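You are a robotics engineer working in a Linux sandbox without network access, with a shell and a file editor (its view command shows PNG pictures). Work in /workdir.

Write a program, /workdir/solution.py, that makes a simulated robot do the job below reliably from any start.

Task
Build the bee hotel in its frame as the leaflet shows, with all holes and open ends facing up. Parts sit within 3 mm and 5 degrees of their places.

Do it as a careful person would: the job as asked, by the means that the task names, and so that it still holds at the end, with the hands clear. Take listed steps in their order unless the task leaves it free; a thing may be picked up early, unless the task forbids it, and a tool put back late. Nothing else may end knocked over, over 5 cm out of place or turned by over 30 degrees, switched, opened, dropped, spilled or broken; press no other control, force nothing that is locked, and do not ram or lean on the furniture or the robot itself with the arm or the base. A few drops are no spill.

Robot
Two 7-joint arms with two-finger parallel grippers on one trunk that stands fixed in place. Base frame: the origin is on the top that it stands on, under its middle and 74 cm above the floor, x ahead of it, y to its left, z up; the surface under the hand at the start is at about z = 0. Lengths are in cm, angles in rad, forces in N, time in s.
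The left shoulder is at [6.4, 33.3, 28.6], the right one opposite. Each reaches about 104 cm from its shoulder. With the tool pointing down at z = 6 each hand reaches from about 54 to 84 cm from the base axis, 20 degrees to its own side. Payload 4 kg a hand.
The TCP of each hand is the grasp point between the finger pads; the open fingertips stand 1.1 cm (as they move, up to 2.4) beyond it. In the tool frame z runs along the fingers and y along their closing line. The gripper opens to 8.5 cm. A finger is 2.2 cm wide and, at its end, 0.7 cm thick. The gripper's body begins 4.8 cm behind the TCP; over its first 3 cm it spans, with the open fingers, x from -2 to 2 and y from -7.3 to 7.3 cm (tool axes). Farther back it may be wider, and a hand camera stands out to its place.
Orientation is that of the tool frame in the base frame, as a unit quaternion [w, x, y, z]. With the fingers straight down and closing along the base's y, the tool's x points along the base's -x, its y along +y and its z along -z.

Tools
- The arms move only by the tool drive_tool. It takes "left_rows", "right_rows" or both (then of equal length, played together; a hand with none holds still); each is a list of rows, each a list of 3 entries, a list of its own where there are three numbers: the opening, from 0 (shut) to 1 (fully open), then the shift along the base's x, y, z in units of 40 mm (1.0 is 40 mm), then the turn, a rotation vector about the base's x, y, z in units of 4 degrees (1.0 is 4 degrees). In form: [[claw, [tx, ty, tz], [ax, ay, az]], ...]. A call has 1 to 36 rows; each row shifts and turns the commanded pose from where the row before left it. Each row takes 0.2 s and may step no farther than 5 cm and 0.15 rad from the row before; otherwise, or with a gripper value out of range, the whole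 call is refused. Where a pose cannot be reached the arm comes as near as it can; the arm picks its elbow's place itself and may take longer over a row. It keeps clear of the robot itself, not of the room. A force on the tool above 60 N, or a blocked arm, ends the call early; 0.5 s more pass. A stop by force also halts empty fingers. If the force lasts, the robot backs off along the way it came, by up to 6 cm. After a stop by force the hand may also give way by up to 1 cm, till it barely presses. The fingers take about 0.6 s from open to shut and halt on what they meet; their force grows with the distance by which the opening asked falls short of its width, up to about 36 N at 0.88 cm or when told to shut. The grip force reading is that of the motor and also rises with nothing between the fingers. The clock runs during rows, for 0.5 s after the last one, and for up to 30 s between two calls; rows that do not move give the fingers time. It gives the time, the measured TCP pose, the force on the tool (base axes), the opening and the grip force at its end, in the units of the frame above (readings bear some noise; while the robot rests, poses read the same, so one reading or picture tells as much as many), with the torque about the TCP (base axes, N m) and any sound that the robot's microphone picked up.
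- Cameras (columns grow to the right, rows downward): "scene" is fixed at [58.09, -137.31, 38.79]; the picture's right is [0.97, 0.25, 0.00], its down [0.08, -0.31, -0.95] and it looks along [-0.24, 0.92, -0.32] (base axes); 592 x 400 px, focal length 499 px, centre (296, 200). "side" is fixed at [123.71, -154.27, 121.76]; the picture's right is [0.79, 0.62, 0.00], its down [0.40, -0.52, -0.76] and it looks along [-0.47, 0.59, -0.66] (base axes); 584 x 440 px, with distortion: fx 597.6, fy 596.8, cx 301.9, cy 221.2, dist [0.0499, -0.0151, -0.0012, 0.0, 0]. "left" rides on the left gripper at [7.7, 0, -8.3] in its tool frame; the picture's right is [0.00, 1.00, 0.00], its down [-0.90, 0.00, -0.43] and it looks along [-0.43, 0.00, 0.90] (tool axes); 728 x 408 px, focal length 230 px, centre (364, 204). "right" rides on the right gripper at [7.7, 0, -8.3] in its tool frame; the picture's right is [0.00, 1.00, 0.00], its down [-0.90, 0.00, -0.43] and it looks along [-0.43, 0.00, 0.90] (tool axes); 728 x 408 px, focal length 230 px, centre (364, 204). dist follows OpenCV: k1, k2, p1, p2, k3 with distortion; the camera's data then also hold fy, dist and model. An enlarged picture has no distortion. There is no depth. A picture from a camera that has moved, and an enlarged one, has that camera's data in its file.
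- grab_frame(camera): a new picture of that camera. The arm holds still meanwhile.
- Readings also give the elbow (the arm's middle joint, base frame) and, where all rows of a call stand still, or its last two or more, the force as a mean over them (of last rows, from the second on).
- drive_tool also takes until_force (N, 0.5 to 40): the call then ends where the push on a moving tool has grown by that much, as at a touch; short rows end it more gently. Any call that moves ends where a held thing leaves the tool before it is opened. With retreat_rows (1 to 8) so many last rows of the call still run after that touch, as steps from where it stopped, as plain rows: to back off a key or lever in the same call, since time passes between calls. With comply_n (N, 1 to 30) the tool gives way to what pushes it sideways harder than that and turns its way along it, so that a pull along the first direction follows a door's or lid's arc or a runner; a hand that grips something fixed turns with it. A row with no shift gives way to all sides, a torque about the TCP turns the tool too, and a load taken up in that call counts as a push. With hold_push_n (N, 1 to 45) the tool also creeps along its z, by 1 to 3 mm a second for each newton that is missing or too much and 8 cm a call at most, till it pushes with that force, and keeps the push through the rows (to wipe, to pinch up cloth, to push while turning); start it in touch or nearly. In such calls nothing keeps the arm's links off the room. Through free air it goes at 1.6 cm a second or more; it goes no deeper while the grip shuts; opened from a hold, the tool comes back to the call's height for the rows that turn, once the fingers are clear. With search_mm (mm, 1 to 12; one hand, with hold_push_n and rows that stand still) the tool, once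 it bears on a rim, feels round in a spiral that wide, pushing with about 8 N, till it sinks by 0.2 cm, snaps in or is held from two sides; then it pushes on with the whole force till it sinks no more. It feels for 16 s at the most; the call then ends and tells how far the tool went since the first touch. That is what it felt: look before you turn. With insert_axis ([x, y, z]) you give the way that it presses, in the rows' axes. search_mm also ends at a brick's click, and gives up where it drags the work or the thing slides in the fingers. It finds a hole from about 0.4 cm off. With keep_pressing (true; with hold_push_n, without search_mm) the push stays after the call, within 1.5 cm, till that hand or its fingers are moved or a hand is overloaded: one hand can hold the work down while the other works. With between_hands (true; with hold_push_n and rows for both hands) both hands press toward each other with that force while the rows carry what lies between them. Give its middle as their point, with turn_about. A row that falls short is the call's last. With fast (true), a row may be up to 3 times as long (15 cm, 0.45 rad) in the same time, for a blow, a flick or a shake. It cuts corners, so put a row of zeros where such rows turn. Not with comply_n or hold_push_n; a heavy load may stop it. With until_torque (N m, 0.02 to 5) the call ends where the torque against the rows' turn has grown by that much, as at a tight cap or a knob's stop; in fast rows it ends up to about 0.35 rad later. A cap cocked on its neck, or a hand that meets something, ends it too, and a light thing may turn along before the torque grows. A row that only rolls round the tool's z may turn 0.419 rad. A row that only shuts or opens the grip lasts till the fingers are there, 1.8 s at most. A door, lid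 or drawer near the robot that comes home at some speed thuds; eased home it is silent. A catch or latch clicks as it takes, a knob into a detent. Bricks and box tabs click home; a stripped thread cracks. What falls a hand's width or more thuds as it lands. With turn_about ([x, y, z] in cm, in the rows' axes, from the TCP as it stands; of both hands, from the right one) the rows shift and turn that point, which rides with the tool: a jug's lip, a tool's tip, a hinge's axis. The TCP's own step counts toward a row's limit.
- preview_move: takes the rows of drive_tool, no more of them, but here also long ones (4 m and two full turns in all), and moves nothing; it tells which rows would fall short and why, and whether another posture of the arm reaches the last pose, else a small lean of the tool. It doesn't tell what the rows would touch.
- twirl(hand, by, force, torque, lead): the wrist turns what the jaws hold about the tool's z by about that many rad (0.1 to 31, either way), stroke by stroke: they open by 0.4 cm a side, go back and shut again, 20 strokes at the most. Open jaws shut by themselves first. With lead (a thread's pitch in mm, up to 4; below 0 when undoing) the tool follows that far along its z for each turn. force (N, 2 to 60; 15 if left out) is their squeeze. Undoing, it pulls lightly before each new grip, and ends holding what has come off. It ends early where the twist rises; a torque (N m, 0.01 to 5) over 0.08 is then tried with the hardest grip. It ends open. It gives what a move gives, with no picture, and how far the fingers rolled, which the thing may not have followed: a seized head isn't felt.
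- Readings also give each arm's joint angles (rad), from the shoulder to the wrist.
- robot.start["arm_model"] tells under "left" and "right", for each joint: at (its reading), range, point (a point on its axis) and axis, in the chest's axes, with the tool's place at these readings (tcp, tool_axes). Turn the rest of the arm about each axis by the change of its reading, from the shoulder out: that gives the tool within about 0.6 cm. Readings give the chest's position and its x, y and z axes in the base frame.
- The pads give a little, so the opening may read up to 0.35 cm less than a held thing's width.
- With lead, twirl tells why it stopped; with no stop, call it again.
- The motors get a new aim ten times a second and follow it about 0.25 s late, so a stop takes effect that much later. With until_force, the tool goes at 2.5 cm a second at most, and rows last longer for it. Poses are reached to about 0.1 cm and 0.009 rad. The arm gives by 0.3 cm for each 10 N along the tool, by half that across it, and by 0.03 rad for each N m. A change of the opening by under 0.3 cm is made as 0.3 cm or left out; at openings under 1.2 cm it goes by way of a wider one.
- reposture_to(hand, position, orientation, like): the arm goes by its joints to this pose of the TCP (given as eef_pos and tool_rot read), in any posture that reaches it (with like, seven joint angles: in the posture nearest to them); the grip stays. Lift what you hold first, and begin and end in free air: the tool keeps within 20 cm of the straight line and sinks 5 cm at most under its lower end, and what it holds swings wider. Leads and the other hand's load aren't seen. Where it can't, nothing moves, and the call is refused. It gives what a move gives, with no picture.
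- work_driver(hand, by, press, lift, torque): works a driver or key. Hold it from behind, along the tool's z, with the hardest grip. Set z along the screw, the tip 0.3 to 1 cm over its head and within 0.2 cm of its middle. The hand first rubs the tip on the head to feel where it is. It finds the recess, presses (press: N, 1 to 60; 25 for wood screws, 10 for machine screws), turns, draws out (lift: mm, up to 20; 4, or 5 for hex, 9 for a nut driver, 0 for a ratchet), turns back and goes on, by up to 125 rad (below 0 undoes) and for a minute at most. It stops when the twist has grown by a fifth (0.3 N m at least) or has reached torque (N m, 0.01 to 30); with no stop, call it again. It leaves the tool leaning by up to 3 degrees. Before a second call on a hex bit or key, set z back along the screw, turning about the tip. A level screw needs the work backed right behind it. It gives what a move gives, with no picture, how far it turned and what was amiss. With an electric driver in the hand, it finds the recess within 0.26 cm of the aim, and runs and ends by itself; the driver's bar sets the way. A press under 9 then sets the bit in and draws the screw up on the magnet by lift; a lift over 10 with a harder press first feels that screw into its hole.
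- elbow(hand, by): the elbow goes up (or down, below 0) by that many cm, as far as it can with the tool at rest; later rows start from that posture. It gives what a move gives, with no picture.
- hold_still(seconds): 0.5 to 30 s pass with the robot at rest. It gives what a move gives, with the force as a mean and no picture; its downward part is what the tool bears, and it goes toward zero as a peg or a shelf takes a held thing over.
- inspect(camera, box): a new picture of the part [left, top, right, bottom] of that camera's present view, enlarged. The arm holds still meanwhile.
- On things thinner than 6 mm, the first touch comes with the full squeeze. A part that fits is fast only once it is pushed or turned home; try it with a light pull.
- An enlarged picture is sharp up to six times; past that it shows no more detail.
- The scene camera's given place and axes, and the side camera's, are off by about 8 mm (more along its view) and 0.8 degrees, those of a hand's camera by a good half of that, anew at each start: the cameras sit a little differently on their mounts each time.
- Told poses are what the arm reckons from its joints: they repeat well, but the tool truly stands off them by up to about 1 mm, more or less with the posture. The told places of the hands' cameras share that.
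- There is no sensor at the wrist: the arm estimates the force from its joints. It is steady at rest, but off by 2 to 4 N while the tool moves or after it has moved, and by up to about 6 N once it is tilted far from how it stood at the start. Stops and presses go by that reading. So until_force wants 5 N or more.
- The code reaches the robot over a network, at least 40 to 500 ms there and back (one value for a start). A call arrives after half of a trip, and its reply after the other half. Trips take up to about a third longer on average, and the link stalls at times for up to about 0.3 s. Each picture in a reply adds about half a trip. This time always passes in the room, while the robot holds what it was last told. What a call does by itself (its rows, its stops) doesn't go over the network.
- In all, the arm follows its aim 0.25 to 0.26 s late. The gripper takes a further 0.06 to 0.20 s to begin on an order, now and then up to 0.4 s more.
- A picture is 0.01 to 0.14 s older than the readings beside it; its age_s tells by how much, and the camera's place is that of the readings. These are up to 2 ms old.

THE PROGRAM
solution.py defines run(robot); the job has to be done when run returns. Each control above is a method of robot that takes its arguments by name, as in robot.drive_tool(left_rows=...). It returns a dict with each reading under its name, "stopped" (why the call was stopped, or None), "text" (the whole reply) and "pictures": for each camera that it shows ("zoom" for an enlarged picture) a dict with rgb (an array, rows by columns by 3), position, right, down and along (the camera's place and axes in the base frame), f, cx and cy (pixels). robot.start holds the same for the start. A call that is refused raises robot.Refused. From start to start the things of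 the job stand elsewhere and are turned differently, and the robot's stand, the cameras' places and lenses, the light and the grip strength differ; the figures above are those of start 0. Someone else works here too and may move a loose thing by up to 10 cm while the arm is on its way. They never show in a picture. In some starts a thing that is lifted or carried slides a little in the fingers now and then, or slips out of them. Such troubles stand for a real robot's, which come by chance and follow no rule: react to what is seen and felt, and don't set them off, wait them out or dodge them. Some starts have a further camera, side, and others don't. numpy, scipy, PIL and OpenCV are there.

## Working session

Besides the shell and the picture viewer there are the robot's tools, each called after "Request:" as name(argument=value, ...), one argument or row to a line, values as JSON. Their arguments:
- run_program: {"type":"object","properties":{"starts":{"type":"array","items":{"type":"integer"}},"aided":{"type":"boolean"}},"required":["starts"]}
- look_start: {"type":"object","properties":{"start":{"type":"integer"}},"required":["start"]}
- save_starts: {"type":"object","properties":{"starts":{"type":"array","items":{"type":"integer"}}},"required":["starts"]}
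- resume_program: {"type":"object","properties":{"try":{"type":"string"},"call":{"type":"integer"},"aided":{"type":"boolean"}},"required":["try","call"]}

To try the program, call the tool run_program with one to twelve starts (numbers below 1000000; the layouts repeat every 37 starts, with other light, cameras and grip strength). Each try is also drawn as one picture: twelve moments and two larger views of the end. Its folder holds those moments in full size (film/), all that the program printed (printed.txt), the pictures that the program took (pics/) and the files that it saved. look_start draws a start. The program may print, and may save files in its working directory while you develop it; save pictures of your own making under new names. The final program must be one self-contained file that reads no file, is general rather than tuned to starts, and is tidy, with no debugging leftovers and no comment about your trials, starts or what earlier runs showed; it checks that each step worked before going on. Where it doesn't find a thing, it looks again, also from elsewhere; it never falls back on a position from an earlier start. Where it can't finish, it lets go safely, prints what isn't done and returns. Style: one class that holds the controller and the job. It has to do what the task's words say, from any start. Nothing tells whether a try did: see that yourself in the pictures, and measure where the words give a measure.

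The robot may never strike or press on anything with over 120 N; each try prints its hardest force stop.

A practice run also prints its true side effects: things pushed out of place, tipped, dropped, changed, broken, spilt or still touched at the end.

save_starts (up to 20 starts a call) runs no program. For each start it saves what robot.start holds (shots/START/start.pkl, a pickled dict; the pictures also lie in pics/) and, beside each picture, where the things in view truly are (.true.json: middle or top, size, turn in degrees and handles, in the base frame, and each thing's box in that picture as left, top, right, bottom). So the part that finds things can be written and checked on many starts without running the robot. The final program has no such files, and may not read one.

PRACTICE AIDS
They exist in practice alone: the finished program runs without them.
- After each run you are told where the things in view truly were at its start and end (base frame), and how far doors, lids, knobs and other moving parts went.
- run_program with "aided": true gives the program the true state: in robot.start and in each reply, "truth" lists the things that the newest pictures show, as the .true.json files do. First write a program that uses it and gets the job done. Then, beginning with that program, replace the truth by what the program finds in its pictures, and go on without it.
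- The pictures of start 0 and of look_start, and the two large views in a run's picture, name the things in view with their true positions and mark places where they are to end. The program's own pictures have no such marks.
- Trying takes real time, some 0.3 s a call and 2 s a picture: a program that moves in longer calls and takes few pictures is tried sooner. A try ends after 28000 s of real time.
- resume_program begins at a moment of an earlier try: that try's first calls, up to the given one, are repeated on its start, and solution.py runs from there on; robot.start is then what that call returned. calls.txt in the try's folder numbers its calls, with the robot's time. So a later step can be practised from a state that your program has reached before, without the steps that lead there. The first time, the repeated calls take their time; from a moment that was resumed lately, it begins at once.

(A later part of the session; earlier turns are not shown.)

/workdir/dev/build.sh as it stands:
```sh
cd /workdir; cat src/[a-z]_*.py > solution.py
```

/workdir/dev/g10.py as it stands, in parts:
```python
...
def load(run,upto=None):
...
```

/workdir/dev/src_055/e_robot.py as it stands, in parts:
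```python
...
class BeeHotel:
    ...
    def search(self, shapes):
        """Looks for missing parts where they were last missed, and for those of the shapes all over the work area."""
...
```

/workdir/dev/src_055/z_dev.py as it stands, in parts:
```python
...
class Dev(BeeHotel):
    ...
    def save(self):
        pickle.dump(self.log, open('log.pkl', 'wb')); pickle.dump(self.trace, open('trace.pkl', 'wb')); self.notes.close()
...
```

View /workdir/dev/m1.png

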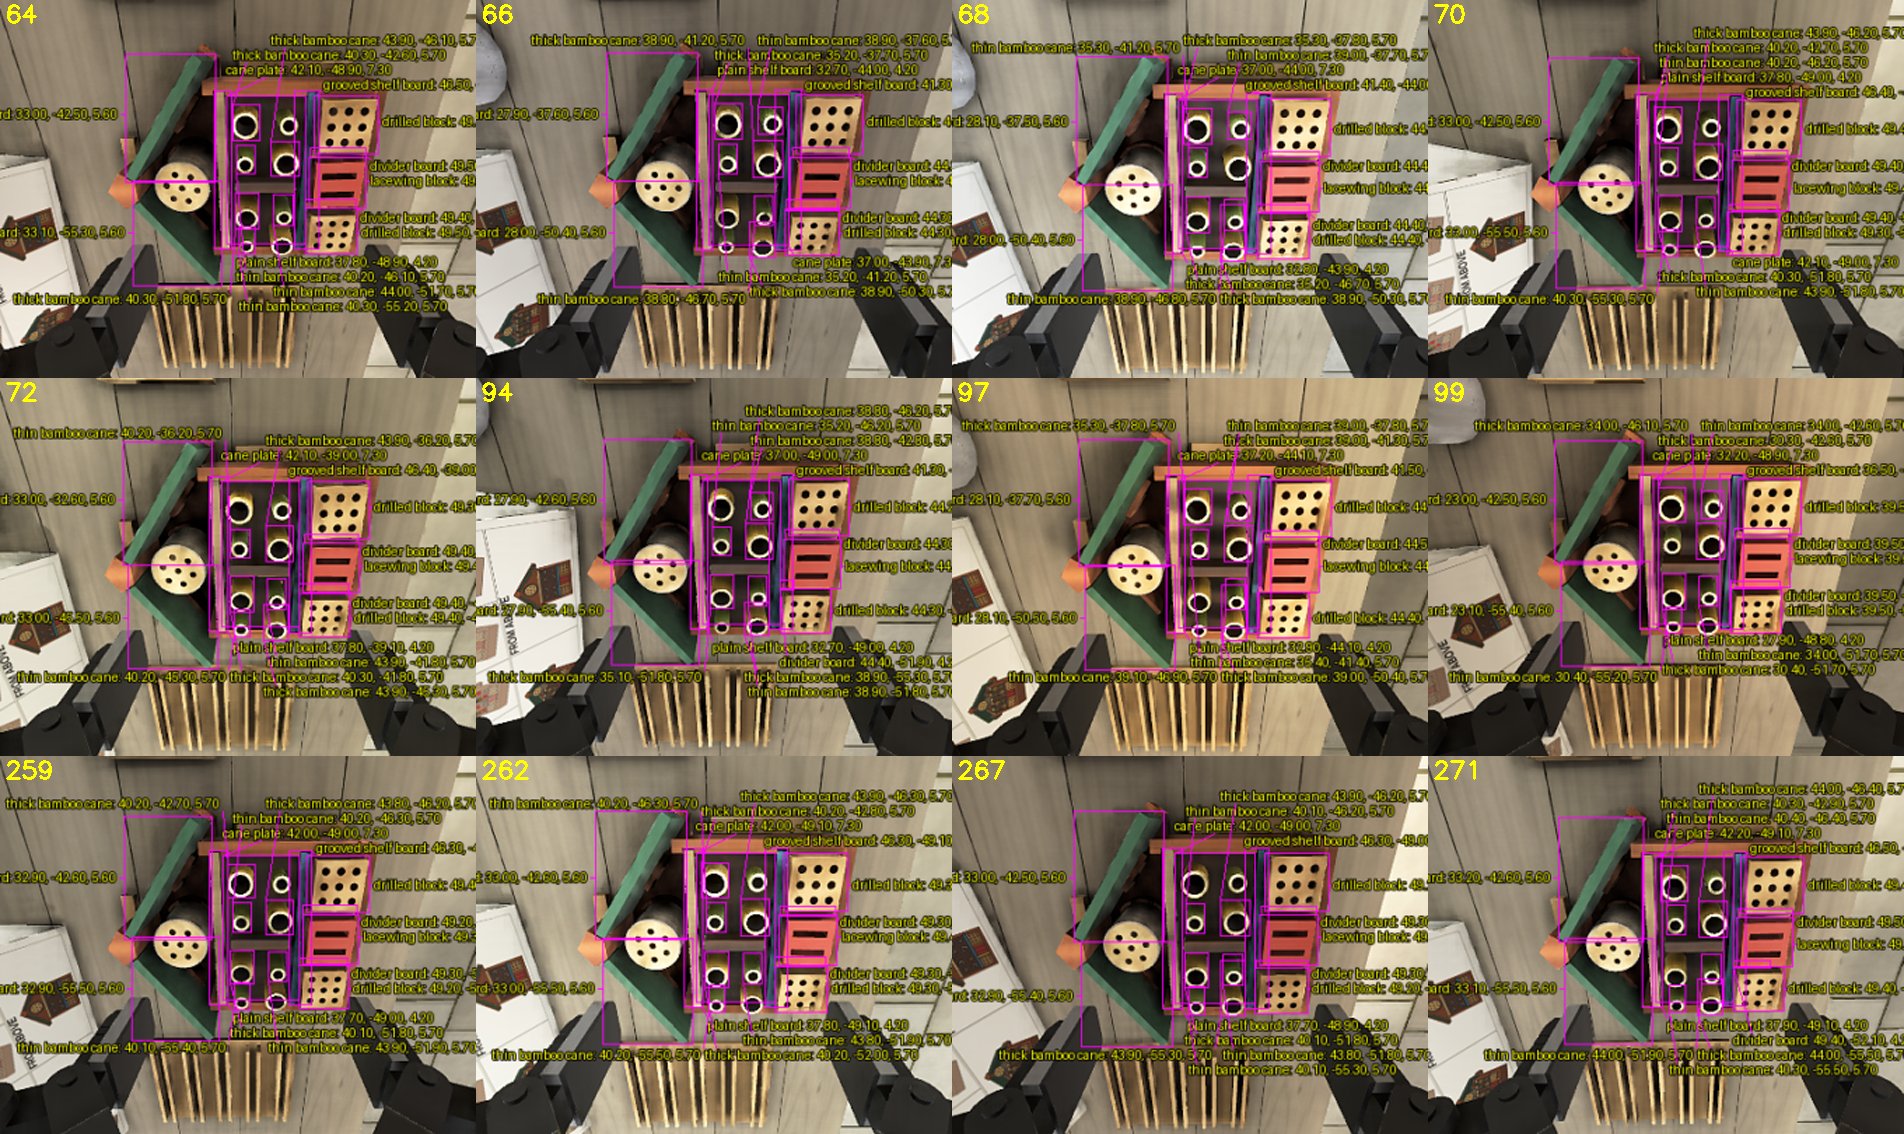

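```bash
cd /workdir; sed -n '229,238p;728,743p' runs/056_start64/calls.txt | tr '\n' ';'; cat runs/053_start62/solution.py; cp runs/053_start62/solution.py solution.py
```

```text
229 397.0 s drive_tool;230 399.6 s drive_tool;231 399.8 s grab_frame;232 406.3 s drive_tool;233 406.6 s grab_frame;234 407.0 s inspect;235 414.0 s drive_tool;236 416.7 s reposture_to;237 437.6 s drive_tool;238 437.9 s grab_frame;728 1514.4 s drive_tool;729 1516.5 s drive_tool;730 1518.3 s drive_tool;731 1520.3 s drive_tool;732 1520.6 s grab_frame;733 1529.1 s drive_tool;734 1529.4 s grab_frame;735 1535.7 s drive_tool;736 1539.9 s reposture_to;737 1543.7 s drive_tool;738 1544.0 s grab_frame;739 1547.9 s drive_tool;740 1548.1 s grab_frame;741 1552.0 s drive_tool;742 1552.3 s grab_frame;743 1554.8 s drive_tool;def run(robot):
    print("\n".join(l for l in robot.start["text"].splitlines() if not l.startswith(("left", "chest"))))
```

Request:
resume_program(
  try="056_start64",
  call=234,
)

```text
start 64: the program ran to its end; ended at 407 s after 0 calls; force stops 0; side effects: none; picture: runs/057_start64/film.png
truly, at the start (base frame, cm): grooved shelf board middle [41.5, -79.0, 3.6], turned 90.0 degrees; plain shelf board middle [36.5, -79.0, 3.6], turned 90.0 degrees; divider board middle [46.5, -83.7, 3.6], turned 90.0 degrees; drilled block middle [15.5, -35.1, 3.7], turned -120.0 degrees; roof board middle [31.5, -79.0, 5.0], turned 90.0 degrees; divider board middle [46.5, -74.3, 3.6], turned 90.0 degrees; drilled block middle [11.4, -13.1, 3.7], turned 50.0 degrees; roof board middle [26.5, -79.0, 5.0], turned 90.0 degrees; lacewing block middle [40.8, -25.2, 3.7], turned 83.0 degrees; cane plate middle [54.9, -83.7, 1.7], turned 74.0 degrees; thick bamboo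 cane middle [52.9, -22.2, 4.5], turned -115.0 degrees; thin bamboo cane middle [29.0, -29.5, 4.5], turned 90.0 degrees; thin bamboo cane middle [35.0, -23.7, 4.5], turned 90.0 degrees; thick bamboo cane middle [51.3, -33.1, 4.5], turned 58.0 degrees; thick bamboo cane middle [46.1, -32.2, 4.5], turned -95.0 degrees; thin bamboo cane middle [29.0, -17.9, 4.5], turned 90.0 degrees
truly, at the end (base frame, cm): grooved shelf board middle [46.5, -48.8, 4.2], turned 90.0 degrees; plain shelf board middle [37.8, -48.9, 4.2], turned 90.0 degrees; divider board middle [49.5, -45.9, 4.2], turned 180.0 degrees; drilled block middle [15.5, -35.1, 3.7], turned -120.0 degrees; roof board middle [31.5, -79.0, 5.0], turned 90.0 degrees; divider board middle [49.4, -51.8, 4.2], turned -180.0 degrees; drilled block middle [11.4, -13.1, 3.7], turned 50.0 degrees; roof board middle [26.5, -79.0, 5.0], turned 90.0 degrees; lacewing block middle [40.8, -25.2, 3.7], turned 83.0 degrees; cane plate middle [54.9, -83.7, 1.7], turned 74.0 degrees; thick bamboo cane middle [52.9, -22.2, 4.5], turned -115.0 degrees; thin bamboo cane middle [29.0, -29.5, 4.5], turned 90.0 degrees; thin bamboo cane middle [35.0, -23.7, 4.5], turned 90.0 degrees; thick bamboo cane middle [51.3, -33.1, 4.5], turned 58.0 degrees; thick bamboo cane middle [46.1, -32.2, 4.5], turned -95.0 degrees; thin bamboo cane middle [29.0, -17.9, 4.5], turned 90.0 degrees
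3.37 times; it has an f, cx and cy of its own
```

Request:
resume_program(
  try="056_start64",
  call=237,
)

```text
start 64: the program ran to its end; ended at 438 s after 0 calls; force stops 0; side effects: none; picture: runs/058_start64/film.png
truly, at the start (base frame, cm): grooved shelf board middle [41.5, -79.0, 3.6], turned 90.0 degrees; plain shelf board middle [36.5, -79.0, 3.6], turned 90.0 degrees; divider board middle [46.5, -83.7, 3.6], turned 90.0 degrees; drilled block middle [15.5, -35.1, 3.7], turned -120.0 degrees; roof board middle [31.5, -79.0, 5.0], turned 90.0 degrees; divider board middle [46.5, -74.3, 3.6], turned 90.0 degrees; drilled block middle [11.4, -13.1, 3.7], turned 50.0 degrees; roof board middle [26.5, -79.0, 5.0], turned 90.0 degrees; lacewing block middle [40.8, -25.2, 3.7], turned 83.0 degrees; cane plate middle [54.9, -83.7, 1.7], turned 74.0 degrees; thick bamboo cane middle [52.9, -22.2, 4.5], turned -115.0 degrees; thin bamboo cane middle [29.0, -29.5, 4.5], turned 90.0 degrees; thin bamboo cane middle [35.0, -23.7, 4.5], turned 90.0 degrees; thick bamboo cane middle [51.3, -33.1, 4.5], turned 58.0 degrees; thick bamboo cane middle [46.1, -32.2, 4.5], turned -95.0 degrees; thin bamboo cane middle [29.0, -17.9, 4.5], turned 90.0 degrees
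truly, at the end (base frame, cm): grooved shelf board middle [46.5, -48.8, 4.2], turned 90.0 degrees; plain shelf board middle [37.8, -48.9, 4.2], turned 90.0 degrees; divider board middle [49.5, -45.9, 4.2], turned 180.0 degrees; drilled block middle [15.5, -35.1, 3.7], turned -120.0 degrees; roof board middle [31.5, -79.0, 5.0], turned 90.0 degrees; divider board middle [49.4, -51.8, 4.2], turned -180.0 degrees; drilled block middle [11.4, -13.1, 3.7], turned 50.0 degrees; roof board middle [26.5, -79.0, 5.0], turned 90.0 degrees; lacewing block middle [40.8, -25.2, 3.7], turned 83.0 degrees; cane plate middle [54.9, -83.7, 1.7], turned 74.0 degrees; thick bamboo cane middle [52.9, -22.2, 4.5], turned -115.0 degrees; thin bamboo cane middle [29.0, -29.5, 4.5], turned 90.0 degrees; thin bamboo cane middle [35.0, -23.7, 4.5], turned 90.0 degrees; thick bamboo cane middle [51.3, -33.1, 4.5], turned 58.0 degrees; thick bamboo cane middle [46.1, -32.2, 4.5], turned -95.0 degrees; thin bamboo cane middle [29.0, -17.9, 4.5], turned 90.0 degrees
t: 437.6
right_eef_pos: [11.33, -13.13, 12.79]
right_tool_rot: [0.033, 0.903, 0.423, -0.071]
right_force: [1.6, -1.3, 0.3]
right_mean force: [1.43, -1.34, 0.21]
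right_ft_torque: [0.31, 0.16, -0.18]
right_finger_gap: 8.47
right_grip_force: 0.0
right_joint angles: [0.707, 0.25, -0.602, 2.363, 0.112, 0.717, -0.52]
right_elbow: [14.01, -27.0, 69.48]
right joints allow a turn about the tool's z of: [2.793, -5.411]
```

```bash
cd /workdir; cp dev/final_C.py solution.py; python - <<'EOF'
L=[l.split() for l in open('runs/056_start64/calls.txt')]
out=[];last=0
for l in L[30:150]:
    t=float(l[1]); out.append(('%s:%.1f'%(l[0],t-last)) if l[3]=='drive_tool' else l[3][0].upper()); last=t
print(' '.join(out))
EOF
ls runs/056_start64/pics | grep png | sed -n '14,62p' | sed 's/.png//' | tr '\n' ' '
```

```text
G 32:2.7 33:2.5 G 35:1.7 36:8.1 G I 39:10.8 G I 42:2.6 G I 45:1.8 46:1.3 47:1.2 48:1.1 49:1.2 50:1.2 51:1.1 52:1.2 53:1.2 54:1.2 55:2.0 56:1.7 G I 59:2.4 G I 62:2.2 G I 65:2.0 66:1.2 67:1.1 68:1.2 69:1.2 70:1.1 71:1.2 72:8.0 73:1.7 G I 76:2.4 G I 79:2.2 G I 82:1.9 83:8.0 84:1.8 G I 87:2.4 G I 90:2.5 G I 93:1.9 94:1.2 95:1.1 96:1.2 97:1.2 98:8.0 99:1.7 G I 102:2.7 G I 105:2.4 G I 108:1.8 109:1.2 110:2.2 111:1.7 G I 114:2.3 G I 117:2.2 G I 120:1.9 121:1.1 122:1.2 123:1.2 124:1.1 125:8.0 126:1.6 G I 129:3.7 130:2.1 131:1.4 132:2.6 G 134:4.0 G 136:2.7 137:2.2 G 139:1.7 140:1.6 G I 143:4.9 G I 146:4.3 G I 149:10.0 G
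030_right 033_right 035_right 036_zoom 040_right 044_right 048_right 049_zoom 052_right 053_zoom 055_right 056_zoom 072_right 073_zoom 075_right 076_zoom 079_right 080_zoom 092_right 093_zoom 095_right 096_zoom 099_right 100_zoom 105_right 106_zoom 108_right 109_zoom 112_right 113_zoom 122_right 123_zoom 125_right 126_zoom 128_right 129_zoom 135_right 136_zoom 138_right 139_zoom 142_right 143_zoom 152_right 153_zoom 159_right 161_right 164_right 168_right 169_zoom 
```

```bash
cd /workdir; sh dev/build.sh
```

```text
(no output)
```

Request:
run_program(
  starts=[64],
)

```text
start 64: the program ran to its end; ended at 1442 s after 664 calls; force stops 0; side effects: none; picture: runs/059_start64/film.png
truly, at the start (base frame, cm): grooved shelf board middle [41.5, -79.0, 3.6], turned 90.0 degrees; plain shelf board middle [36.5, -79.0, 3.6], turned 90.0 degrees; divider board middle [46.5, -83.7, 3.6], turned 90.0 degrees; drilled block middle [15.5, -35.1, 3.7], turned -120.0 degrees; roof board middle [31.5, -79.0, 5.0], turned 90.0 degrees; divider board middle [46.5, -74.3, 3.6], turned 90.0 degrees; drilled block middle [11.4, -13.1, 3.7], turned 50.0 degrees; roof board middle [26.5, -79.0, 5.0], turned 90.0 degrees; lacewing block middle [40.8, -25.2, 3.7], turned 83.0 degrees; cane plate middle [54.9, -83.7, 1.7], turned 74.0 degrees; thick bamboo cane middle [52.9, -22.2, 4.5], turned -115.0 degrees; thin bamboo cane middle [29.0, -29.5, 4.5], turned 90.0 degrees; thin bamboo cane middle [35.0, -23.7, 4.5], turned 90.0 degrees; thick bamboo cane middle [51.3, -33.1, 4.5], turned 58.0 degrees; thick bamboo cane middle [46.1, -32.2, 4.5], turned -95.0 degrees; thin bamboo cane middle [29.0, -17.9, 4.5], turned 90.0 degrees
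truly, at the end (base frame, cm): grooved shelf board middle [46.4, -49.0, 4.2], turned 90.0 degrees; plain shelf board middle [37.9, -49.0, 4.2], turned 90.0 degrees; divider board middle [49.5, -46.1, 4.2], turned 180.0 degrees; drilled block middle [49.5, -43.1, 4.9], turned -89.0 degrees; roof board middle [33.0, -55.5, 5.6], turned 125.0 degrees; divider board middle [49.4, -52.0, 4.2], turned 180.0 degrees; drilled block middle [49.5, -54.9, 4.9], turned -90.0 degrees; roof board middle [33.0, -42.6, 5.6], turned -125.0 degrees; lacewing block middle [49.5, -49.0, 4.9], turned -90.0 degrees; cane plate middle [42.1, -49.0, 7.3], turned 90.0 degrees; thick bamboo cane middle [40.3, -42.7, 5.7], turned -115.0 degrees; thin bamboo cane middle [40.2, -46.2, 5.7], turned -14.0 degrees; thin bamboo cane middle [44.0, -51.8, 5.7], turned -15.0 degrees; thick bamboo cane middle [43.9, -46.3, 5.7], turned -34.0 degrees; thick bamboo cane middle [40.3, -51.9, 5.7], turned -170.0 degrees; thin bamboo cane middle [40.2, -55.3, 5.7], turned 105.0 degrees
the divider slipped out of the fingers; looking for it
The bee hotel is built.
```

```bash
cd /workdir; cp dev/final_C.py solution.py; grep -H '^!\|LOST\|STOP\|FAILED' runs/059_*/notes.txt | cut -c1-220; grep -v across runs/059_start64/notes.txt | sed -n '1,48p' | cut -c1-130
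```

```text
runs/059_start64/notes.txt:LOST [ 49.51 -51.83   9.54] #56
runs/059_start64/notes.txt:STOP stopped in row 2 (right hand): the held thing left the tool; the commanded pose is now the measured one #56
runs/059_start64/notes.txt:! found in place #60
runs/059_start64/notes.txt:! unwind [-0.23  0.51 -1.64  2.27  0.63  1.    1.27] #75
runs/059_start64/notes.txt:! unwind [ 0.55  0.79  1.75  1.99 -0.8   1.4  -1.69] #293
scene [ 0.49 -0.35 -0.83  0.82  0.06  0.07] (0.94,13) #12
== step 0 t 46.20 #12
pick grooved shelf 1.71 [ 41.61 -78.99   0.6 ] [ 58.17 -52.25   6.04 142.33   0.     0.  ] #12
  seen grooved shelf [-0.01  0.03 -0.  ] (0.99,137) #13
  seen grooved shelf [ 0.01 -0.   -0.18] (0.96,113) #14
    gap 1.00 #14
  way [(14, 8.4), (22, 8.4)] #14
    in hand [ 0.03 -0.04 -0.07 -0.07 -0.18  0.13] (0.85,78) (0.85,214)  #16
    frame [ 53.05 -48.88   0.  ] 0.04 (0.89,773) #17
    in hand [-0.07 -0.01 -0.06 -0.37  0.13  0.19] (0.83,76) (0.92,220)  #18
    frame [ 53.06 -48.88   0.02] 0.04 (0.88,766) #19
    in hand [-0.    0.09 -0.04 -1.01  0.05 -0.1 ] (0.94,68) (0.87,226)  #20
    aligned 6 [-0.04 -0.02 -0.03 -0.24 -0.05 -0.1 ] #20
  entry 0.80 [-0.01 -0.02 -0.1  -0.24  0.11 -0.27] #20
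    frame [ 53.05 -48.9    0.02] 0.05 (0.90,756) #21
    in hand [ 0.01  0.12 -0.04 -1.44 -0.   -0.04] (0.97,73) (0.92,224)  #22
  entered [-0.    0.01 -0.1   0.18  0.07 -0.34] #22
    frame [ 53.04 -48.86   0.02] 0.04 (0.89,776) #23
    in hand [ 0.01  0.13 -0.03 -1.61  0.    0.04] (0.97,76) (0.90,220)  #24
    frame [ 53.04 -48.89   0.  ] 0.04 (0.91,763) #25
    in hand [ 0.03  0.15 -0.04 -1.66  0.03 -0.07] (0.97,64) (0.88,220)  #26
    aligned 4 [ 0.   -0.01  0.04 -0.23 -0.05 -0.13] #26
  entry 0.00 [-0.07  0.   -0.91  0.25  0.11 -0.13] #26
    frame [ 53.18 -48.84   0.01] 0.11 (0.90,734) #27
    in hand [ 0.02  0.14 -0.03 -1.72  0.03 -0.01] (0.98,76) (0.91,207)  #28
  entered [-0.1   0.14 -0.93  0.29  0.12 -0.26] #28
  seated 0.00 [-0.06  0.12  0.03  0.37  0.2  -0.26] #28
    frame [ 53.18 -48.88   0.01] 0.05 (0.89,873) #29
  check [ 0.01 -0.04 -0.02  0.1   0.07  0.06] (0.98,128) #29
== step 1 t 136.10 #29
pick plain shelf 5.78 [ 36.58 -79.     0.6 ] [ 55.24 -56.38   6.84 146.48   0.    -0.  ] #29
  seen plain shelf [-0.02  0.11  0.05] (0.99,106) #30
  seen plain shelf [-0.   -0.06 -0.19] (0.96,90) #31
    gap 1.00 #31
  way [(1, 2.5), (9, 4.3), (5, 8.4), (22, 8.4)] #31
    in hand [ 0.03 -0.02  0.02  0.02  0.02 -0.05] (0.90,63) (0.97,107)  #33
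    in hand [ 0.03 -0.01  0.02 -0.03  0.   -0.2 ] (0.93,67) (1.00,148)  #35
    in hand [ 0.03 -0.02 -0.    0.03 -0.09 -0.11] (1.00,65) (1.00,163)  #37
    frame [ 53.17 -48.85   0.  ] 0.05 (0.93,736) #38
    in hand [-0.05  0.01 -0.02 -0.27  0.06 -0.22] (0.91,65) (0.97,169)  #39
    frame [ 53.19 -48.86   0.02] 0.06 (0.93,739) #40
    in hand [-0.02  0.03 -0.02 -0.48  0.01 -0.18] (1.00,64) (1.00,170)  #41
    aligned 1 [ 0.07  0.    0.04 -0.05 -0.27 -0.04] #41
  entry 0.00 [ 0.04 -0.01 -0.98 -0.05 -0.27 -0.04] #41
    frame [ 53.19 -48.87   0.01] 0.03 (0.92,722) #42
    in hand [-0.04  0.02 -0.02 -0.4  -0.16 -0.31] (0.97,66) (0.99,153)  #43
  entered [ 0.06 -0.02 -0.97 -0.12 -0.41  0.13] #43
  seated 0.00 [ 0.02  0.02  0.01  0.28 -0.01  0.12] #43
```

```bash
cd /workdir; cmp solution.py dev/final_C.py && echo "clean file in place"; ls runs | tail -4; cat > dev/probe.py <<'EOF'
def run(robot):
    print("\n".join(l for l in robot.start["text"].splitlines() if not l.startswith(("left", "chest"))))
EOF
cp dev/probe.py solution.py
```

```text
clean file in place
056_start99
057_start64
058_start64
059_start64
```

Request:
resume_program(
  try="056_start64",
  call=731,
)

```text
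start 64: the program ran to its end; ended at 1527 s after 0 calls; force stops 0; side effects: none; picture: runs/060_start64/film.png
truly, at the start (base frame, cm): grooved shelf board middle [41.5, -79.0, 3.6], turned 90.0 degrees; plain shelf board middle [36.5, -79.0, 3.6], turned 90.0 degrees; divider board middle [46.5, -83.7, 3.6], turned 90.0 degrees; drilled block middle [15.5, -35.1, 3.7], turned -120.0 degrees; roof board middle [31.5, -79.0, 5.0], turned 90.0 degrees; divider board middle [46.5, -74.3, 3.6], turned 90.0 degrees; drilled block middle [11.4, -13.1, 3.7], turned 50.0 degrees; roof board middle [26.5, -79.0, 5.0], turned 90.0 degrees; lacewing block middle [40.8, -25.2, 3.7], turned 83.0 degrees; cane plate middle [54.9, -83.7, 1.7], turned 74.0 degrees; thick bamboo cane middle [52.9, -22.2, 4.5], turned -115.0 degrees; thin bamboo cane middle [29.0, -29.5, 4.5], turned 90.0 degrees; thin bamboo cane middle [35.0, -23.7, 4.5], turned 90.0 degrees; thick bamboo cane middle [51.3, -33.1, 4.5], turned 58.0 degrees; thick bamboo cane middle [46.1, -32.2, 4.5], turned -95.0 degrees; thin bamboo cane middle [29.0, -17.9, 4.5], turned 90.0 degrees
truly, at the end (base frame, cm): grooved shelf board middle [46.5, -48.8, 4.2], turned 90.0 degrees; plain shelf board middle [37.8, -48.9, 4.2], turned 90.0 degrees; divider board middle [49.5, -45.9, 4.2], turned -180.0 degrees; drilled block middle [49.4, -43.0, 4.9], turned -89.0 degrees; roof board middle [31.5, -79.0, 5.0], turned 90.0 degrees; divider board middle [49.4, -51.8, 4.2], turned -180.0 degrees; drilled block middle [49.5, -54.8, 4.9], turned -90.0 degrees; roof board middle [26.5, -79.0, 5.0], turned 90.0 degrees; lacewing block middle [49.4, -48.8, 4.9], turned -90.0 degrees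; cane plate middle [48.4, -67.1, 2.8], turned 152.0 degrees; thick bamboo cane middle [52.9, -22.2, 4.5], turned -115.0 degrees; thin bamboo cane middle [29.0, -29.5, 4.5], turned 90.0 degrees; thin bamboo cane middle [35.0, -23.7, 4.5], turned 90.0 degrees; thick bamboo cane middle [51.3, -33.1, 4.5], turned 58.0 degrees; thick bamboo cane middle [46.1, -32.2, 4.5], turned -95.0 degrees; thin bamboo cane middle [29.0, -17.9, 4.5], turned 90.0 degrees
t: 1527.2
right_eef_pos: [28.4, -34.87, 16.36]
right_tool_rot: [0.005, 0.812, 0.584, -0.005]
right_force: [0.6, -1.6, 0.3]
right_ft_torque: [0.25, 0.1, -0.13]
right_finger_gap: 1.48
right_grip_force: 0.0
right_joint angles: [2.334, -0.017, 2.487, 2.393, 0.038, 0.733, 1.374]
right_elbow: [7.49, -32.1, 70.69]
right joints allow a turn about the tool's z of: [4.363, -1.571]
```

```bash
cd /workdir; cp dev/final_C.py solution.py; python - <<'EOF'
L=[l.split() for l in open('runs/056_start64/calls.txt')]
import glob,json
P=[json.load(open(f))['position'] for f in sorted(glob.glob('runs/056_start64/pics/*_right.json'))][1:]
out=[];last=0;k=0
for l in L:
    t=float(l[1])
    if l[3]=='grab_frame': s='G(%.0f,%.0f,%.0f)'%tuple(P[k]); k+=1
    elif l[3]=='drive_tool': s='%s:%.1f'%(l[0],t-last)
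    else: s=''
    last=t
    if 237<int(l[0])<420 and s: out.append(s)
print(' '.join(out))
EOF
```

```text
G(17,-6,20) 239:2.2 240:2.1 G(17,-6,14) 242:2.3 243:9.4 G(31,-18,18) 246:5.0 G(35,-23,19) 249:4.0 G(36,-24,24) 252:13.7 253:2.5 G(28,-48,19) 256:5.6 G(33,-53,23) 259:9.8 G(50,-64,22) 262:2.4 G(50,-64,22) 265:2.1 266:1.2 267:1.1 268:1.2 269:2.4 G(50,-64,21) 272:3.4 273:1.4 274:1.8 G(50,-64,21) 276:17.1 G(16,-35,26) 279:12.2 G(25,-41,16) 281:2.3 282:2.1 G(25,-41,11) 284:2.0 285:9.4 G(40,-37,14) 288:2.7 G(41,-36,16) 291:7.0 G(51,-35,19) 294:6.6 G(61,-43,19) 297:2.5 G(61,-43,18) 300:1.9 301:1.2 302:1.1 303:2.6 G(61,-43,17) 306:3.1 307:1.6 308:1.9 G(61,-43,17) 310:4.5 G(42,-17,21) 312:2.2 313:2.2 G(41,-17,15) 315:2.3 316:2.4 G(41,-17,19) 319:10.3 G(42,-35,19) 322:4.8 G(40,-41,21) 325:3.5 G(41,-43,24) 328:9.1 G(50,-57,25) 331:2.9 G(50,-57,23) 334:1.8 335:1.1 336:1.2 337:1.2 338:2.3 G(50,-57,21) 341:3.1 342:1.3 343:2.0 G(50,-57,22) 345:3.6 G(62,-86,22) 347:3.8 348:2.2 G(63,-86,12) 350:1.8 351:2.4 G(63,-86,16) 354:6.2 G(55,-79,16) 357:2.0 358:1.8 359:5.4 G(31,-77,28) 361:2.8 G(45,-93,28) 363:6.3 G(64,-75,28) 365:2.8 G(49,-60,28) 367:13.2 G(55,-78,22) 369:3.0 370:2.1 G(55,-78,14) 372:1.8 373:1.5 G(55,-79,16) 376:8.0 G(51,-69,21) 379:9.9 G(50,-49,21) 382:2.7 G(50,-49,20) 385:2.1 386:1.2 387:1.2 388:2.6 G(50,-49,18) 391:1.8 392:2.0 393:1.4 394:2.0 G(50,-49,22) 396:14.3 G(54,-32,22) 398:1.7 399:2.3 G(54,-32,17) 401:1.6 402:8.8 G(41,-43,23) 405:10.0 G(37,-58,26) 408:3.7 G(42,-59,26) 411:2.5 G(42,-59,24) 414:1.8 415:1.1 416:1.2 417:1.2 418:1.2 419:1.2
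```

```bash
cd /workdir; wc -l runs/060_start64/calls.txt; python - <<'EOF'
import glob,json
A=[l.split() for l in open('runs/056_start64/calls.txt')]
B=[l.split() for l in open('runs/060_start64/calls.txt')]
d0=0;o=[]
for a,b in zip(A,B):
    d=float(b[1])-float(a[1])
    if abs(d-d0)>0.25: o.append('%s:%+.1f'%(a[0],d-d0)); d0=d
print(' '.join(o[:30]))
P=[json.load(open(f))['position'] for f in sorted(glob.glob('runs/056_start64/pics/*_right.json'))][1:]
out=[];last=0;k=0
for l in A:
    t=float(l[1])
    if l[3]=='grab_frame': s='G%.0f'%P[k][2]; k+=1
    elif l[3]!='inspect': s=('%s:'%l[0] if out and out[-1][0]=='G' else '')+'%.1f'%(t-last)
    else: s=''
    last=t
    if int(l[0])>=410 and s: out.append(s)
print(' '.join(out))
EOF
tail -12 runs/059_start64/calls.txt | tr '\n' ';'
```

```text
731 runs/060_start64/calls.txt
279:+0.3 354:+5.8 357:+0.8 367:-0.3 441:+0.3 456:-0.3 481:-0.3 557:+0.3 579:-0.3 588:+0.3 617:-0.3 674:-0.3 675:+0.5 683:-0.3 717:+1.1 730:-0.4
2.5 G24 414:1.8 1.1 1.2 1.2 1.2 1.2 2.6 G23 423:1.5 2.7 2.0 1.4 1.8 G22 429:12.4 G22 431:1.7 2.3 G17 434:1.5 10.6 G26 438:5.5 G27 441:1.5 G27 444:3.0 G24 447:1.6 1.2 1.1 1.2 2.4 G23 454:1.4 2.7 2.2 1.4 1.8 G22 460:9.1 G22 462:1.7 2.3 G17 465:1.7 13.7 G26 469:3.8 G26 472:2.5 G24 475:1.5 2.4 G23 479:1.4 2.8 2.3 1.4 1.7 G22 485:23.5 G16 487:1.6 2.4 G12 490:1.7 10.0 G16 494:16.8 G17 497:7.7 G20 500:5.7 G20 503:2.4 G19 506:1.6 1.3 1.1 2.4 G17 512:1.4 2.7 2.0 1.8 2.0 G17 518:30.7 G22 520:1.7 2.3 G17 523:1.7 2.5 G21 527:11.3 G23 530:4.6 G26 533:4.0 G27 536:1.7 G27 539:3.1 G24 542:1.6 2.5 G23 546:1.3 2.8 2.2 1.3 2.0 G22 552:29.9 G22 554:1.7 2.3 G17 557:1.6 2.5 G21 561:14.2 1.3 G26 565:4.7 G29 568:5.0 G29 571:3.6 G24 574:2.7 G23 577:1.4 2.7 2.3 1.4 1.8 G22 583:18.0 G22 585:1.7 2.3 G17 588:1.5 2.4 G21 592:13.5 3.2 G23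 596:7.4 G26 599:4.3 G29 602:1.7 G28 605:3.6 G24 608:2.7 G23 611:1.3 2.8 2.1 1.4 2.0 G22 617:11.3 G22 619:1.8 2.3 G17 622:1.6 2.4 G21 626:14.9 4.4 G26 630:3.7 G26 633:2.4 G24 636:1.6 1.1 2.4 G23 641:1.3 2.8 2.2 1.4 2.0 G22 647:5.7 G21 649:2.0 1.9 G16 652:2.1 8.1 G20 656:4.8 G22 659:8.8 G25 662:3.0 G25 665:4.2 G20 668:1.6 1.2 2.5 G18 673:1.4 2.1 1.3 2.0 G22 678:4.2 G22 680:1.5 2.5 G17 683:1.7 9.0 G22 687:5.5 G22 690:3.0 G21 693:1.7 1.2 1.2 2.6 G20 699:2.1 2.0 1.6 2.0 G22 704:3.3 G22 706:1.5 2.5 G17 709:1.5 14.2 2.8 G22 714:4.6 G28 717:13.2 G22 720:3.0 G21 723:1.7 1.2 2.4 G20 728:2.1 2.1 1.8 2.0 G22 733:8.5 G29 735:6.3 4.2 3.8 G29 739:3.9 G29 741:3.9 G29 743:2.5
653 1407.6 s grab_frame;654 1416.2 s drive_tool;655 1416.5 s grab_frame;656 1422.9 s drive_tool;657 1426.5 s reposture_to;658 1430.3 s drive_tool;659 1430.6 s grab_frame;660 1434.5 s drive_tool;661 1434.8 s grab_frame;662 1438.7 s drive_tool;663 1439.0 s grab_frame;664 1441.7 s drive_tool;
```

```bash
cd /workdir; python - <<'EOF'
from PIL import Image, ImageDraw
import glob
fs=[glob.glob(f'runs/056_start64/pics/{n}_*.png')[0] for n in ('396','397','399','400','413','416')]
W=Image.new('RGB',(1800,680))
for i,f in enumerate(fs):
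    im=Image.open(f); im.thumbnail((600,340)); ImageDraw.Draw(im).text((4,4),f[-13:],fill=(255,255,0)); W.paste(im,(600*(i//2),340*(i%2)))
W.save('dev/m2.png')
EOF
grep -A14 "== step 7" runs/059_start64/notes.txt | grep -v across | cut -c1-140
```

```text
== step 7 t 582.10 #126
pick cane plate 1.67 [ 55.09 -83.72  -0.  ] [ 70.59 -45.93   3.81 210.21  -0.    -0.  ] #126
  seen cane plate [-0.06  0.11 -0.  ] (0.90,392) #127
  seen cane plate [-0.04 -0.01 -0.01] (0.93,256) #128
    gap 1.20 #128
  way [(1, 3.9), (20, 8.5), (20, 8.6)] #128
    in hand [ 0.02 -0.03 -0.02 -0.15 -0.11 -0.14] (0.85,248) (0.59,312)  #130
    in hand [ 0.02 -0.   -0.   -0.08 -0.01 -0.18] (0.91,252) (0.92,346)  #132
    frame [ 53.17 -48.91  -0.01] -0.08 (0.92,176) #133
    in hand [ 0.01 -0.02  0.02 -0.14  0.12 -0.24] (0.92,251) (0.91,358)  #134
    frame [ 53.19 -48.89   0.01] -0.10 (0.86,146) #135
```

View /workdir/dev/m2.png

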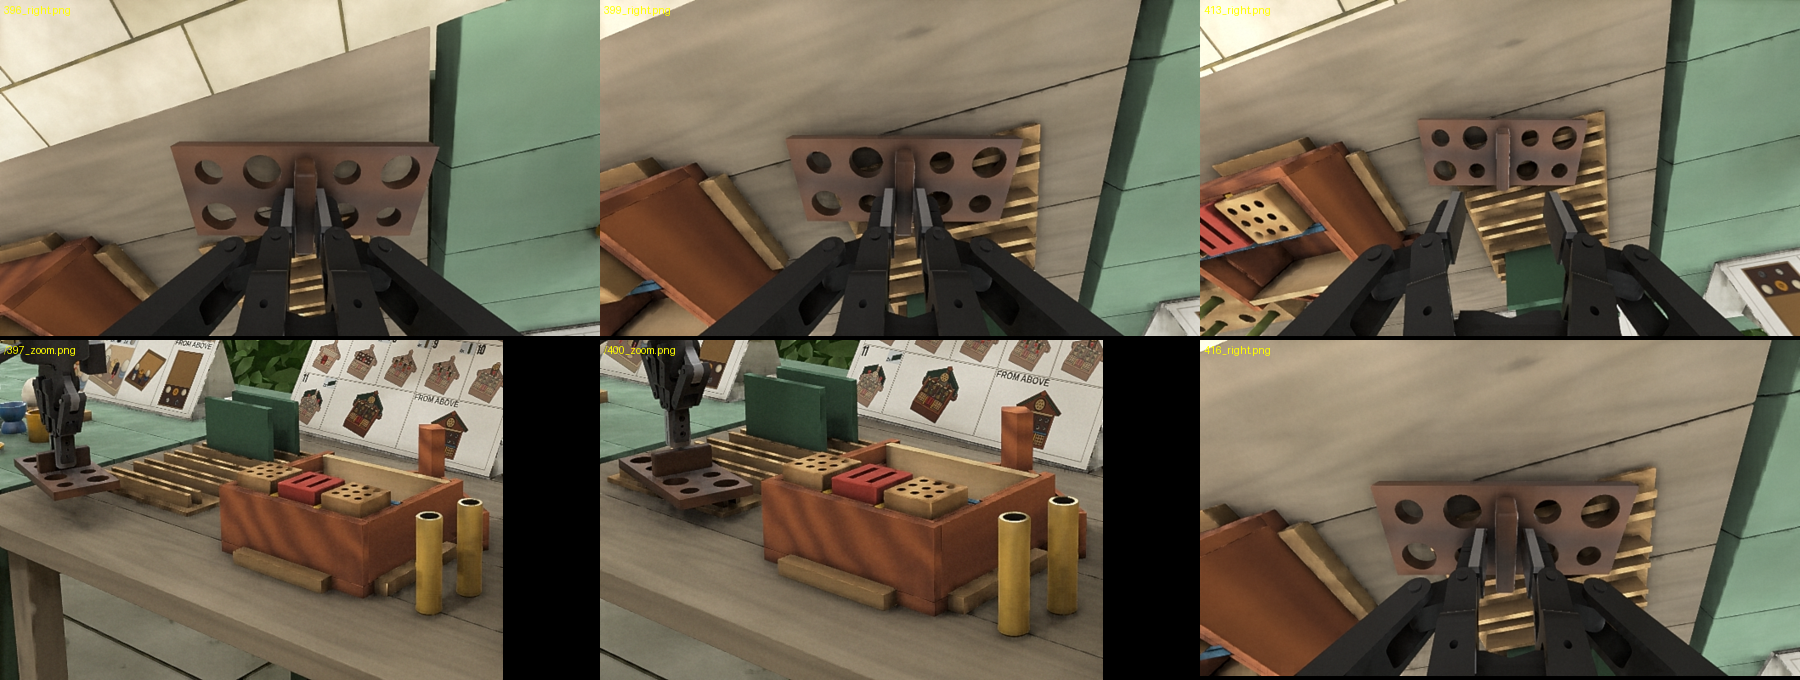

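```bash
cd /workdir; python - <<'EOF'
import pickle,glob,re,collections,numpy as np
n=0; kinds=collections.Counter(); ex={}
for f in sorted(glob.glob('runs/*/trace.pkl')):
    T=pickle.load(open(f,'rb')); n+=1
    for t in T:
        s=t[-1]
        if not s: continue
        k=re.sub(r'[\d.]+','#',s)[:110]; kinds[k]+=1; ex[k]=s
        if 'passed its limit' in s: print(f[5:-10],t[0],t[1],t[2],t[4],round(t[8],1),re.search(r'row \d+',s).group(0),re.search(r'at \d+ N',s).group(0))
print(n)
for k,v in kinds.most_common(): print(v,ex[k][:230])
EOF
```

```text
015_start1 step11 3 {} [42.87, -54.8, 11.97] 2.7 row 3 at 65 N
015_start1 step11 3 {} [42.74, -54.71, 11.9] 2.7 row 3 at 67 N
015_start1 step11 3 {} [42.76, -54.59, 11.91] 2.7 row 3 at 65 N
015_start8 step7 3 {} [43.09, -48.26, 12.35] 1.2 row 2 at 66 N
015_start9 step7 10 {} [31.95, -51.06, 15.84] 1.8 row 5 at 79 N
015_start9 step7 9 {} [31.8, -51.14, 15.59] 1.8 row 5 at 86 N
015_start9 step7 9 {} [31.56, -51.17, 15.35] 1.8 row 4 at 80 N
015_start9 step7 9 {} [31.31, -51.17, 15.13] 1.7 row 4 at 85 N
015_start9 step7 9 {} [30.62, -50.82, 14.28] 1.3 row 4 at 76 N
015_start9 step7 8 {} [30.19, -50.28, 13.33] 1.3 row 5 at 76 N
015_start9 step7 7 {} [29.88, -49.92, 12.62] 1.3 row 5 at 72 N
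015_start9 step7 6 {} [29.69, -49.66, 12.05] 1.2 row 4 at 71 N
015_start9 step7 6 {} [29.59, -49.5, 11.65] 1.2 row 4 at 83 N
015_start9 step7 6 {} [29.37, -49.36, 11.14] 1.2 row 4 at 76 N
015_start9 step7 5 {} [29.44, -49.32, 9.4] 1.3 row 4 at 75 N
015_start9 step7 5 {} [29.41, -49.27, 9.51] 1.3 row 4 at 78 N
015_start9 step7 5 {} [29.45, -49.22, 9.61] 1.3 row 4 at 72 N
015_start9 step7 5 {} [29.52, -49.22, 9.75] 1.3 row 4 at 78 N
015_start9 step7 5 {} [29.48, -49.24, 9.85] 1.3 row 4 at 77 N
015_start9 step7 5 {} [29.48, -49.33, 10.04] 1.3 row 4 at 83 N
015_start9 step7 5 {} [29.53, -49.31, 10.06] 1.3 row 4 at 77 N
015_start9 step7 5 {} [29.52, -49.31, 10.07] 1.3 row 4 at 76 N
015_start9 step7 5 {} [29.49, -49.29, 10.0] 1.3 row 4 at 83 N
015_start9 step7 5 {} [29.5, -49.31, 10.01] 1.3 row 4 at 77 N
015_start9 step7 6 {} [29.42, -49.56, 9.3] 1.2 row 5 at 76 N
015_start9 step7 6 {} [29.35, -49.71, 9.59] 1.2 row 4 at 81 N
015_start9 step7 6 {} [29.45, -49.7, 9.78] 1.2 row 4 at 84 N
015_start9 step7 6 {} [29.51, -49.74, 9.86] 1.2 row 4 at 78 N
015_start9 step7 6 {} [29.63, -49.81, 9.96] 1.2 row 4 at 79 N
015_start9 step7 6 {} [29.58, -49.78, 9.96] 1.2 row 4 at 79 N
015_start9 step7 6 {} [29.61, -49.71, 9.93] 1.2 row 4 at 77 N
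015_start9 step7 6 {} [29.69, -49.86, 9.89] 1.2 row 4 at 79 N
015_start9 step7 6 {} [29.8, -50.04, 9.84] 1.3 row 4 at 79 N
015_start9 step7 6 {} [29.73, -50.03, 9.84] 1.4 row 4 at 63 N
015_start9 step7 6 {} [29.52, -49.78, 9.44] 1.2 row 3 at 77 N
015_start9 step7 6 {} [29.55, -49.76, 9.52] 1.2 row 4 at 74 N
015_start9 step7 6 {} [29.6, -49.8, 9.68] 1.2 row 4 at 80 N
015_start9 step7 6 {} [29.58, -49.81, 9.69] 1.2 row 4 at 80 N
015_start9 step7 6 {} [29.56, -49.86, 9.76] 1.2 row 4 at 83 N
015_start9 step7 6 {} [29.58, -49.93, 9.75] 1.2 row 4 at 85 N
015_start9 step7 6 {} [29.84, -50.12, 9.79] 1.3 row 4 at 72 N
015_start9 step7 6 {} [29.65, -50.01, 9.83] 1.2 row 4 at 78 N
015_start9 step7 6 {} [29.67, -49.98, 9.9] 1.2 row 4 at 73 N
015_start9 step7 6 {} [29.66, -50.03, 9.92] 1.2 row 4 at 79 N
015_start9 step7 6 {} [29.72, -49.97, 9.91] 1.2 row 4 at 73 N
015_start9 step7 6 {} [31.18, -49.88, 11.56] 1.2 row 5 at 68 N
015_start9 step7 5 {} [31.4, -49.81, 11.66] 1.2 row 4 at 66 N
015_start9 step7 5 {} [31.36, -49.72, 11.67] 1.2 row 4 at 65 N
015_start9 step7 5 {} [31.35, -49.66, 11.64] 1.2 row 4 at 65 N
015_start9 step7 5 {} [31.31, -49.63, 11.66] 1.2 row 4 at 68 N
015_start9 step7 4 {} [31.33, -49.63, 11.65] 1.2 row 3 at 67 N
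015_start9 step7 5 {} [31.38, -49.61, 11.68] 1.2 row 4 at 66 N
015_start9 step7 4 {} [31.29, -49.57, 11.67] 1.2 row 3 at 65 N
015_start9 step7 4 {} [31.42, -49.57, 11.66] 1.2 row 3 at 64 N
025_start46 step2 2 {'until_force': 20} [23.54, -56.01, 9.23] 1.0 row 2 at 65 N
025_start46 step2 2 {'until_force': 20} [23.5, -56.04, 9.23] 1.0 row 2 at 62 N
025_start46 step2 2 {'until_force': 20} [23.31, -55.87, 9.2] 1.0 row 2 at 70 N
025_start46 step2 2 {'until_force': 20} [23.32, -55.86, 9.19] 1.0 row 2 at 67 N
025_start46 step2 2 {'until_force': 20} [22.32, -54.6, 9.13] 1.0 row 2 at 70 N
025_start46 step2 2 {'until_force': 20} [22.35, -54.61, 9.14] 1.0 row 1 at 70 N
025_start46 step2 2 {'until_force': 20} [22.35, -54.57, 9.14] 1.0 row 1 at 69 N
025_start46 step2 2 {'until_force': 20} [22.7, -55.1, 9.13] 1.0 row 2 at 67 N
025_start46 step2 2 {'until_force': 20} [22.72, -55.12, 9.13] 1.0 row 1 at 67 N
025_start46 step2 2 {'until_force': 20} [22.68, -55.06, 9.13] 1.0 row 2 at 62 N
025_start46 step2 2 {'until_force': 20} [22.58, -55.04, 9.13] 1.0 row 1 at 67 N
025_start46 step2 2 {'until_force': 20} [22.58, -55.04, 9.13] 1.0 row 2 at 62 N
025_start46 step2 2 {'until_force': 20} [22.59, -54.96, 9.15] 1.0 row 1 at 68 N
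025_start46 step2 2 {'until_force': 20} [22.62, -54.95, 9.13] 1.0 row 2 at 64 N
025_start46 step2 36 {'until_force': 12} [22.67, -55.08, 9.22] 1.0 row 4 at 63 N
025_start46 step2 2 {'until_force': 20} [22.7, -55.16, 9.21] 1.0 row 2 at 68 N
025_start46 step2 2 {'until_force': 20} [22.74, -55.19, 9.21] 1.0 row 2 at 68 N
025_start46 step2 2 {'until_force': 20} [22.62, -55.01, 9.14] 1.0 row 2 at 60 N
025_start46 step2 2 {'until_force': 20} [22.64, -55.1, 9.15] 1.0 row 1 at 67 N
025_start46 step2 36 {'until_force': 12} [22.8, -55.28, 9.32] 1.0 row 7 at 62 N
025_start46 step2 2 {'until_force': 20} [22.76, -55.22, 9.32] 1.0 row 2 at 71 N
025_start46 step2 2 {'until_force': 20} [22.77, -55.26, 9.32] 1.0 row 2 at 62 N
025_start46 step2 2 {'until_force': 20} [22.84, -55.41, 9.28] 1.0 row 2 at 68 N
025_start46 step2 2 {'until_force': 20} [22.88, -55.4, 9.31] 1.0 row 2 at 67 N
025_start46 step2 2 {'until_force': 20} [22.82, -55.31, 9.29] 1.0 row 2 at 69 N
025_start46 step2 36 {'until_force': 12} [22.59, -55.03, 9.14] 1.0 row 3 at 62 N
025_start46 step2 2 {'until_force': 20} [22.58, -54.91, 9.19] 1.0 row 2 at 64 N
025_start46 step2 2 {'until_force': 20} [22.58, -55.0, 9.18] 1.0 row 2 at 72 N
025_start46 step2 2 {'until_force': 20} [22.75, -55.14, 9.26] 1.0 row 2 at 70 N
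025_start46 step2 2 {'until_force': 20} [22.79, -55.14, 9.25] 1.0 row 2 at 69 N
025_start46 step2 2 {'until_force': 20} [22.71, -55.18, 9.23] 1.0 row 2 at 70 N
025_start46 step2 2 {'until_force': 20} [22.69, -55.14, 9.23] 1.0 row 1 at 70 N
025_start46 step2 36 {'until_force': 12} [22.72, -55.14, 9.13] 1.0 row 6 at 62 N
025_start46 step2 2 {'until_force': 20} [22.88, -55.28, 9.15] 1.0 row 2 at 71 N
025_start46 step2 2 {'until_force': 20} [22.87, -55.3, 9.14] 1.0 row 2 at 72 N
025_start46 step2 36 {'until_force': 12} [22.85, -55.28, 9.14] 1.0 row 2 at 63 N
025_start46 step2 13 {'until_force': 8} [22.76, -55.12, 9.14] 1.0 row 2 at 62 N
025_start46 step2 2 {'until_force': 20} [22.96, -55.32, 9.27] 1.0 row 2 at 68 N
025_start46 step2 36 {'until_force': 12} [22.98, -55.39, 9.26] 1.0 row 3 at 64 N
025_start46 step2 2 {'until_force': 20} [22.97, -55.35, 9.25] 1.0 row 2 at 66 N
025_start46 step2 2 {'until_force': 20} [22.99, -55.36, 9.25] 1.0 row 2 at 68 N
025_start46 step2 2 {'until_force': 20} [22.98, -55.34, 9.23] 1.0 row 1 at 70 N
025_start46 step2 2 {'until_force': 20} [22.95, -55.33, 9.22] 1.0 row 2 at 61 N
025_start46 step2 2 {'until_force': 20} [22.97, -55.29, 9.22] 1.0 row 2 at 62 N
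025_start46 step2 2 {'until_force': 20} [23.0, -55.29, 9.21] 1.0 row 2 at 68 N
025_start46 step2 2 {'until_force': 20} [23.01, -55.3, 9.21] 1.0 row 2 at 69 N
025_start46 step2 2 {'until_force': 20} [23.0, -55.31, 9.21] 1.0 row 2 at 67 N
025_start46 step2 2 {'until_force': 20} [22.97, -55.32, 9.22] 1.0 row 2 at 69 N
025_start46 step2 2 {'until_force': 20} [23.02, -55.37, 9.21] 1.0 row 2 at 68 N
025_start46 step2 2 {'until_force': 20} [22.99, -55.35, 9.21] 1.0 row 2 at 69 N
025_start46 step2 2 {'until_force': 20} [22.8, -55.17, 9.33] 1.0 row 2 at 65 N
025_start6 step2 2 {'until_force': 20} [28.39, -61.09, 12.09] 1.0 row 2 at 63 N
025_start6 step2 2 {'until_force': 20} [28.4, -61.06, 11.96] 1.0 row 2 at 65 N
025_start6 step2 36 {'until_force': 12} [28.35, -60.99, 11.05] 1.0 row 21 at 62 N
025_start6 step2 2 {'until_force': 20} [27.66, -59.96, 9.14] 1.0 row 2 at 64 N
025_start6 step2 2 {'until_force': 20} [27.72, -60.05, 9.14] 1.0 row 2 at 69 N
025_start6 step2 36 {'until_force': 12} [27.68, -60.09, 9.13] 1.0 row 2 at 64 N
025_start6 step2 2 {'until_force': 20} [27.71, -60.07, 9.13] 1.0 row 2 at 70 N
025_start6 step2 2 {'until_force': 20} [27.69, -59.85, 9.23] 1.0 row 2 at 63 N
025_start6 step2 2 {'until_force': 20} [27.7, -59.92, 9.2] 1.0 row 2 at 66 N
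025_start6 step2 2 {'until_force': 20} [27.64, -59.96, 9.18] 1.0 row 2 at 65 N
025_start6 step2 2 {'until_force': 20} [27.69, -60.03, 9.16] 1.0 row 2 at 67 N
033_start149 step3 7 {'until_force': 12} [56.34, -64.73, 3.12] 2.8 row 7 at 60 N
171
4490 stopped in row 6 (right hand): the force on the tool changed by as much as was asked; the commanded pose now lies on the row's line, as far along as the tool got
117 stopped in row 7 (right hand): the force on the tool passed its limit at 60 N (the readings are from after the stop); the commanded pose is now the measured one
9 stopped in row 2 (right hand): the held thing left the tool; the commanded pose is now the measured one
6 stopped in row 2 (right hand): the arm was blocked; the commanded pose is now the measured one
2 stopped in row 14 (right hand): the arm was blocked (arm near the robot's body); the commanded pose is now the measured one
2 stopped in row 7 (right hand): the arm was blocked (upper arm on something outside); the commanded pose is now the measured one
```

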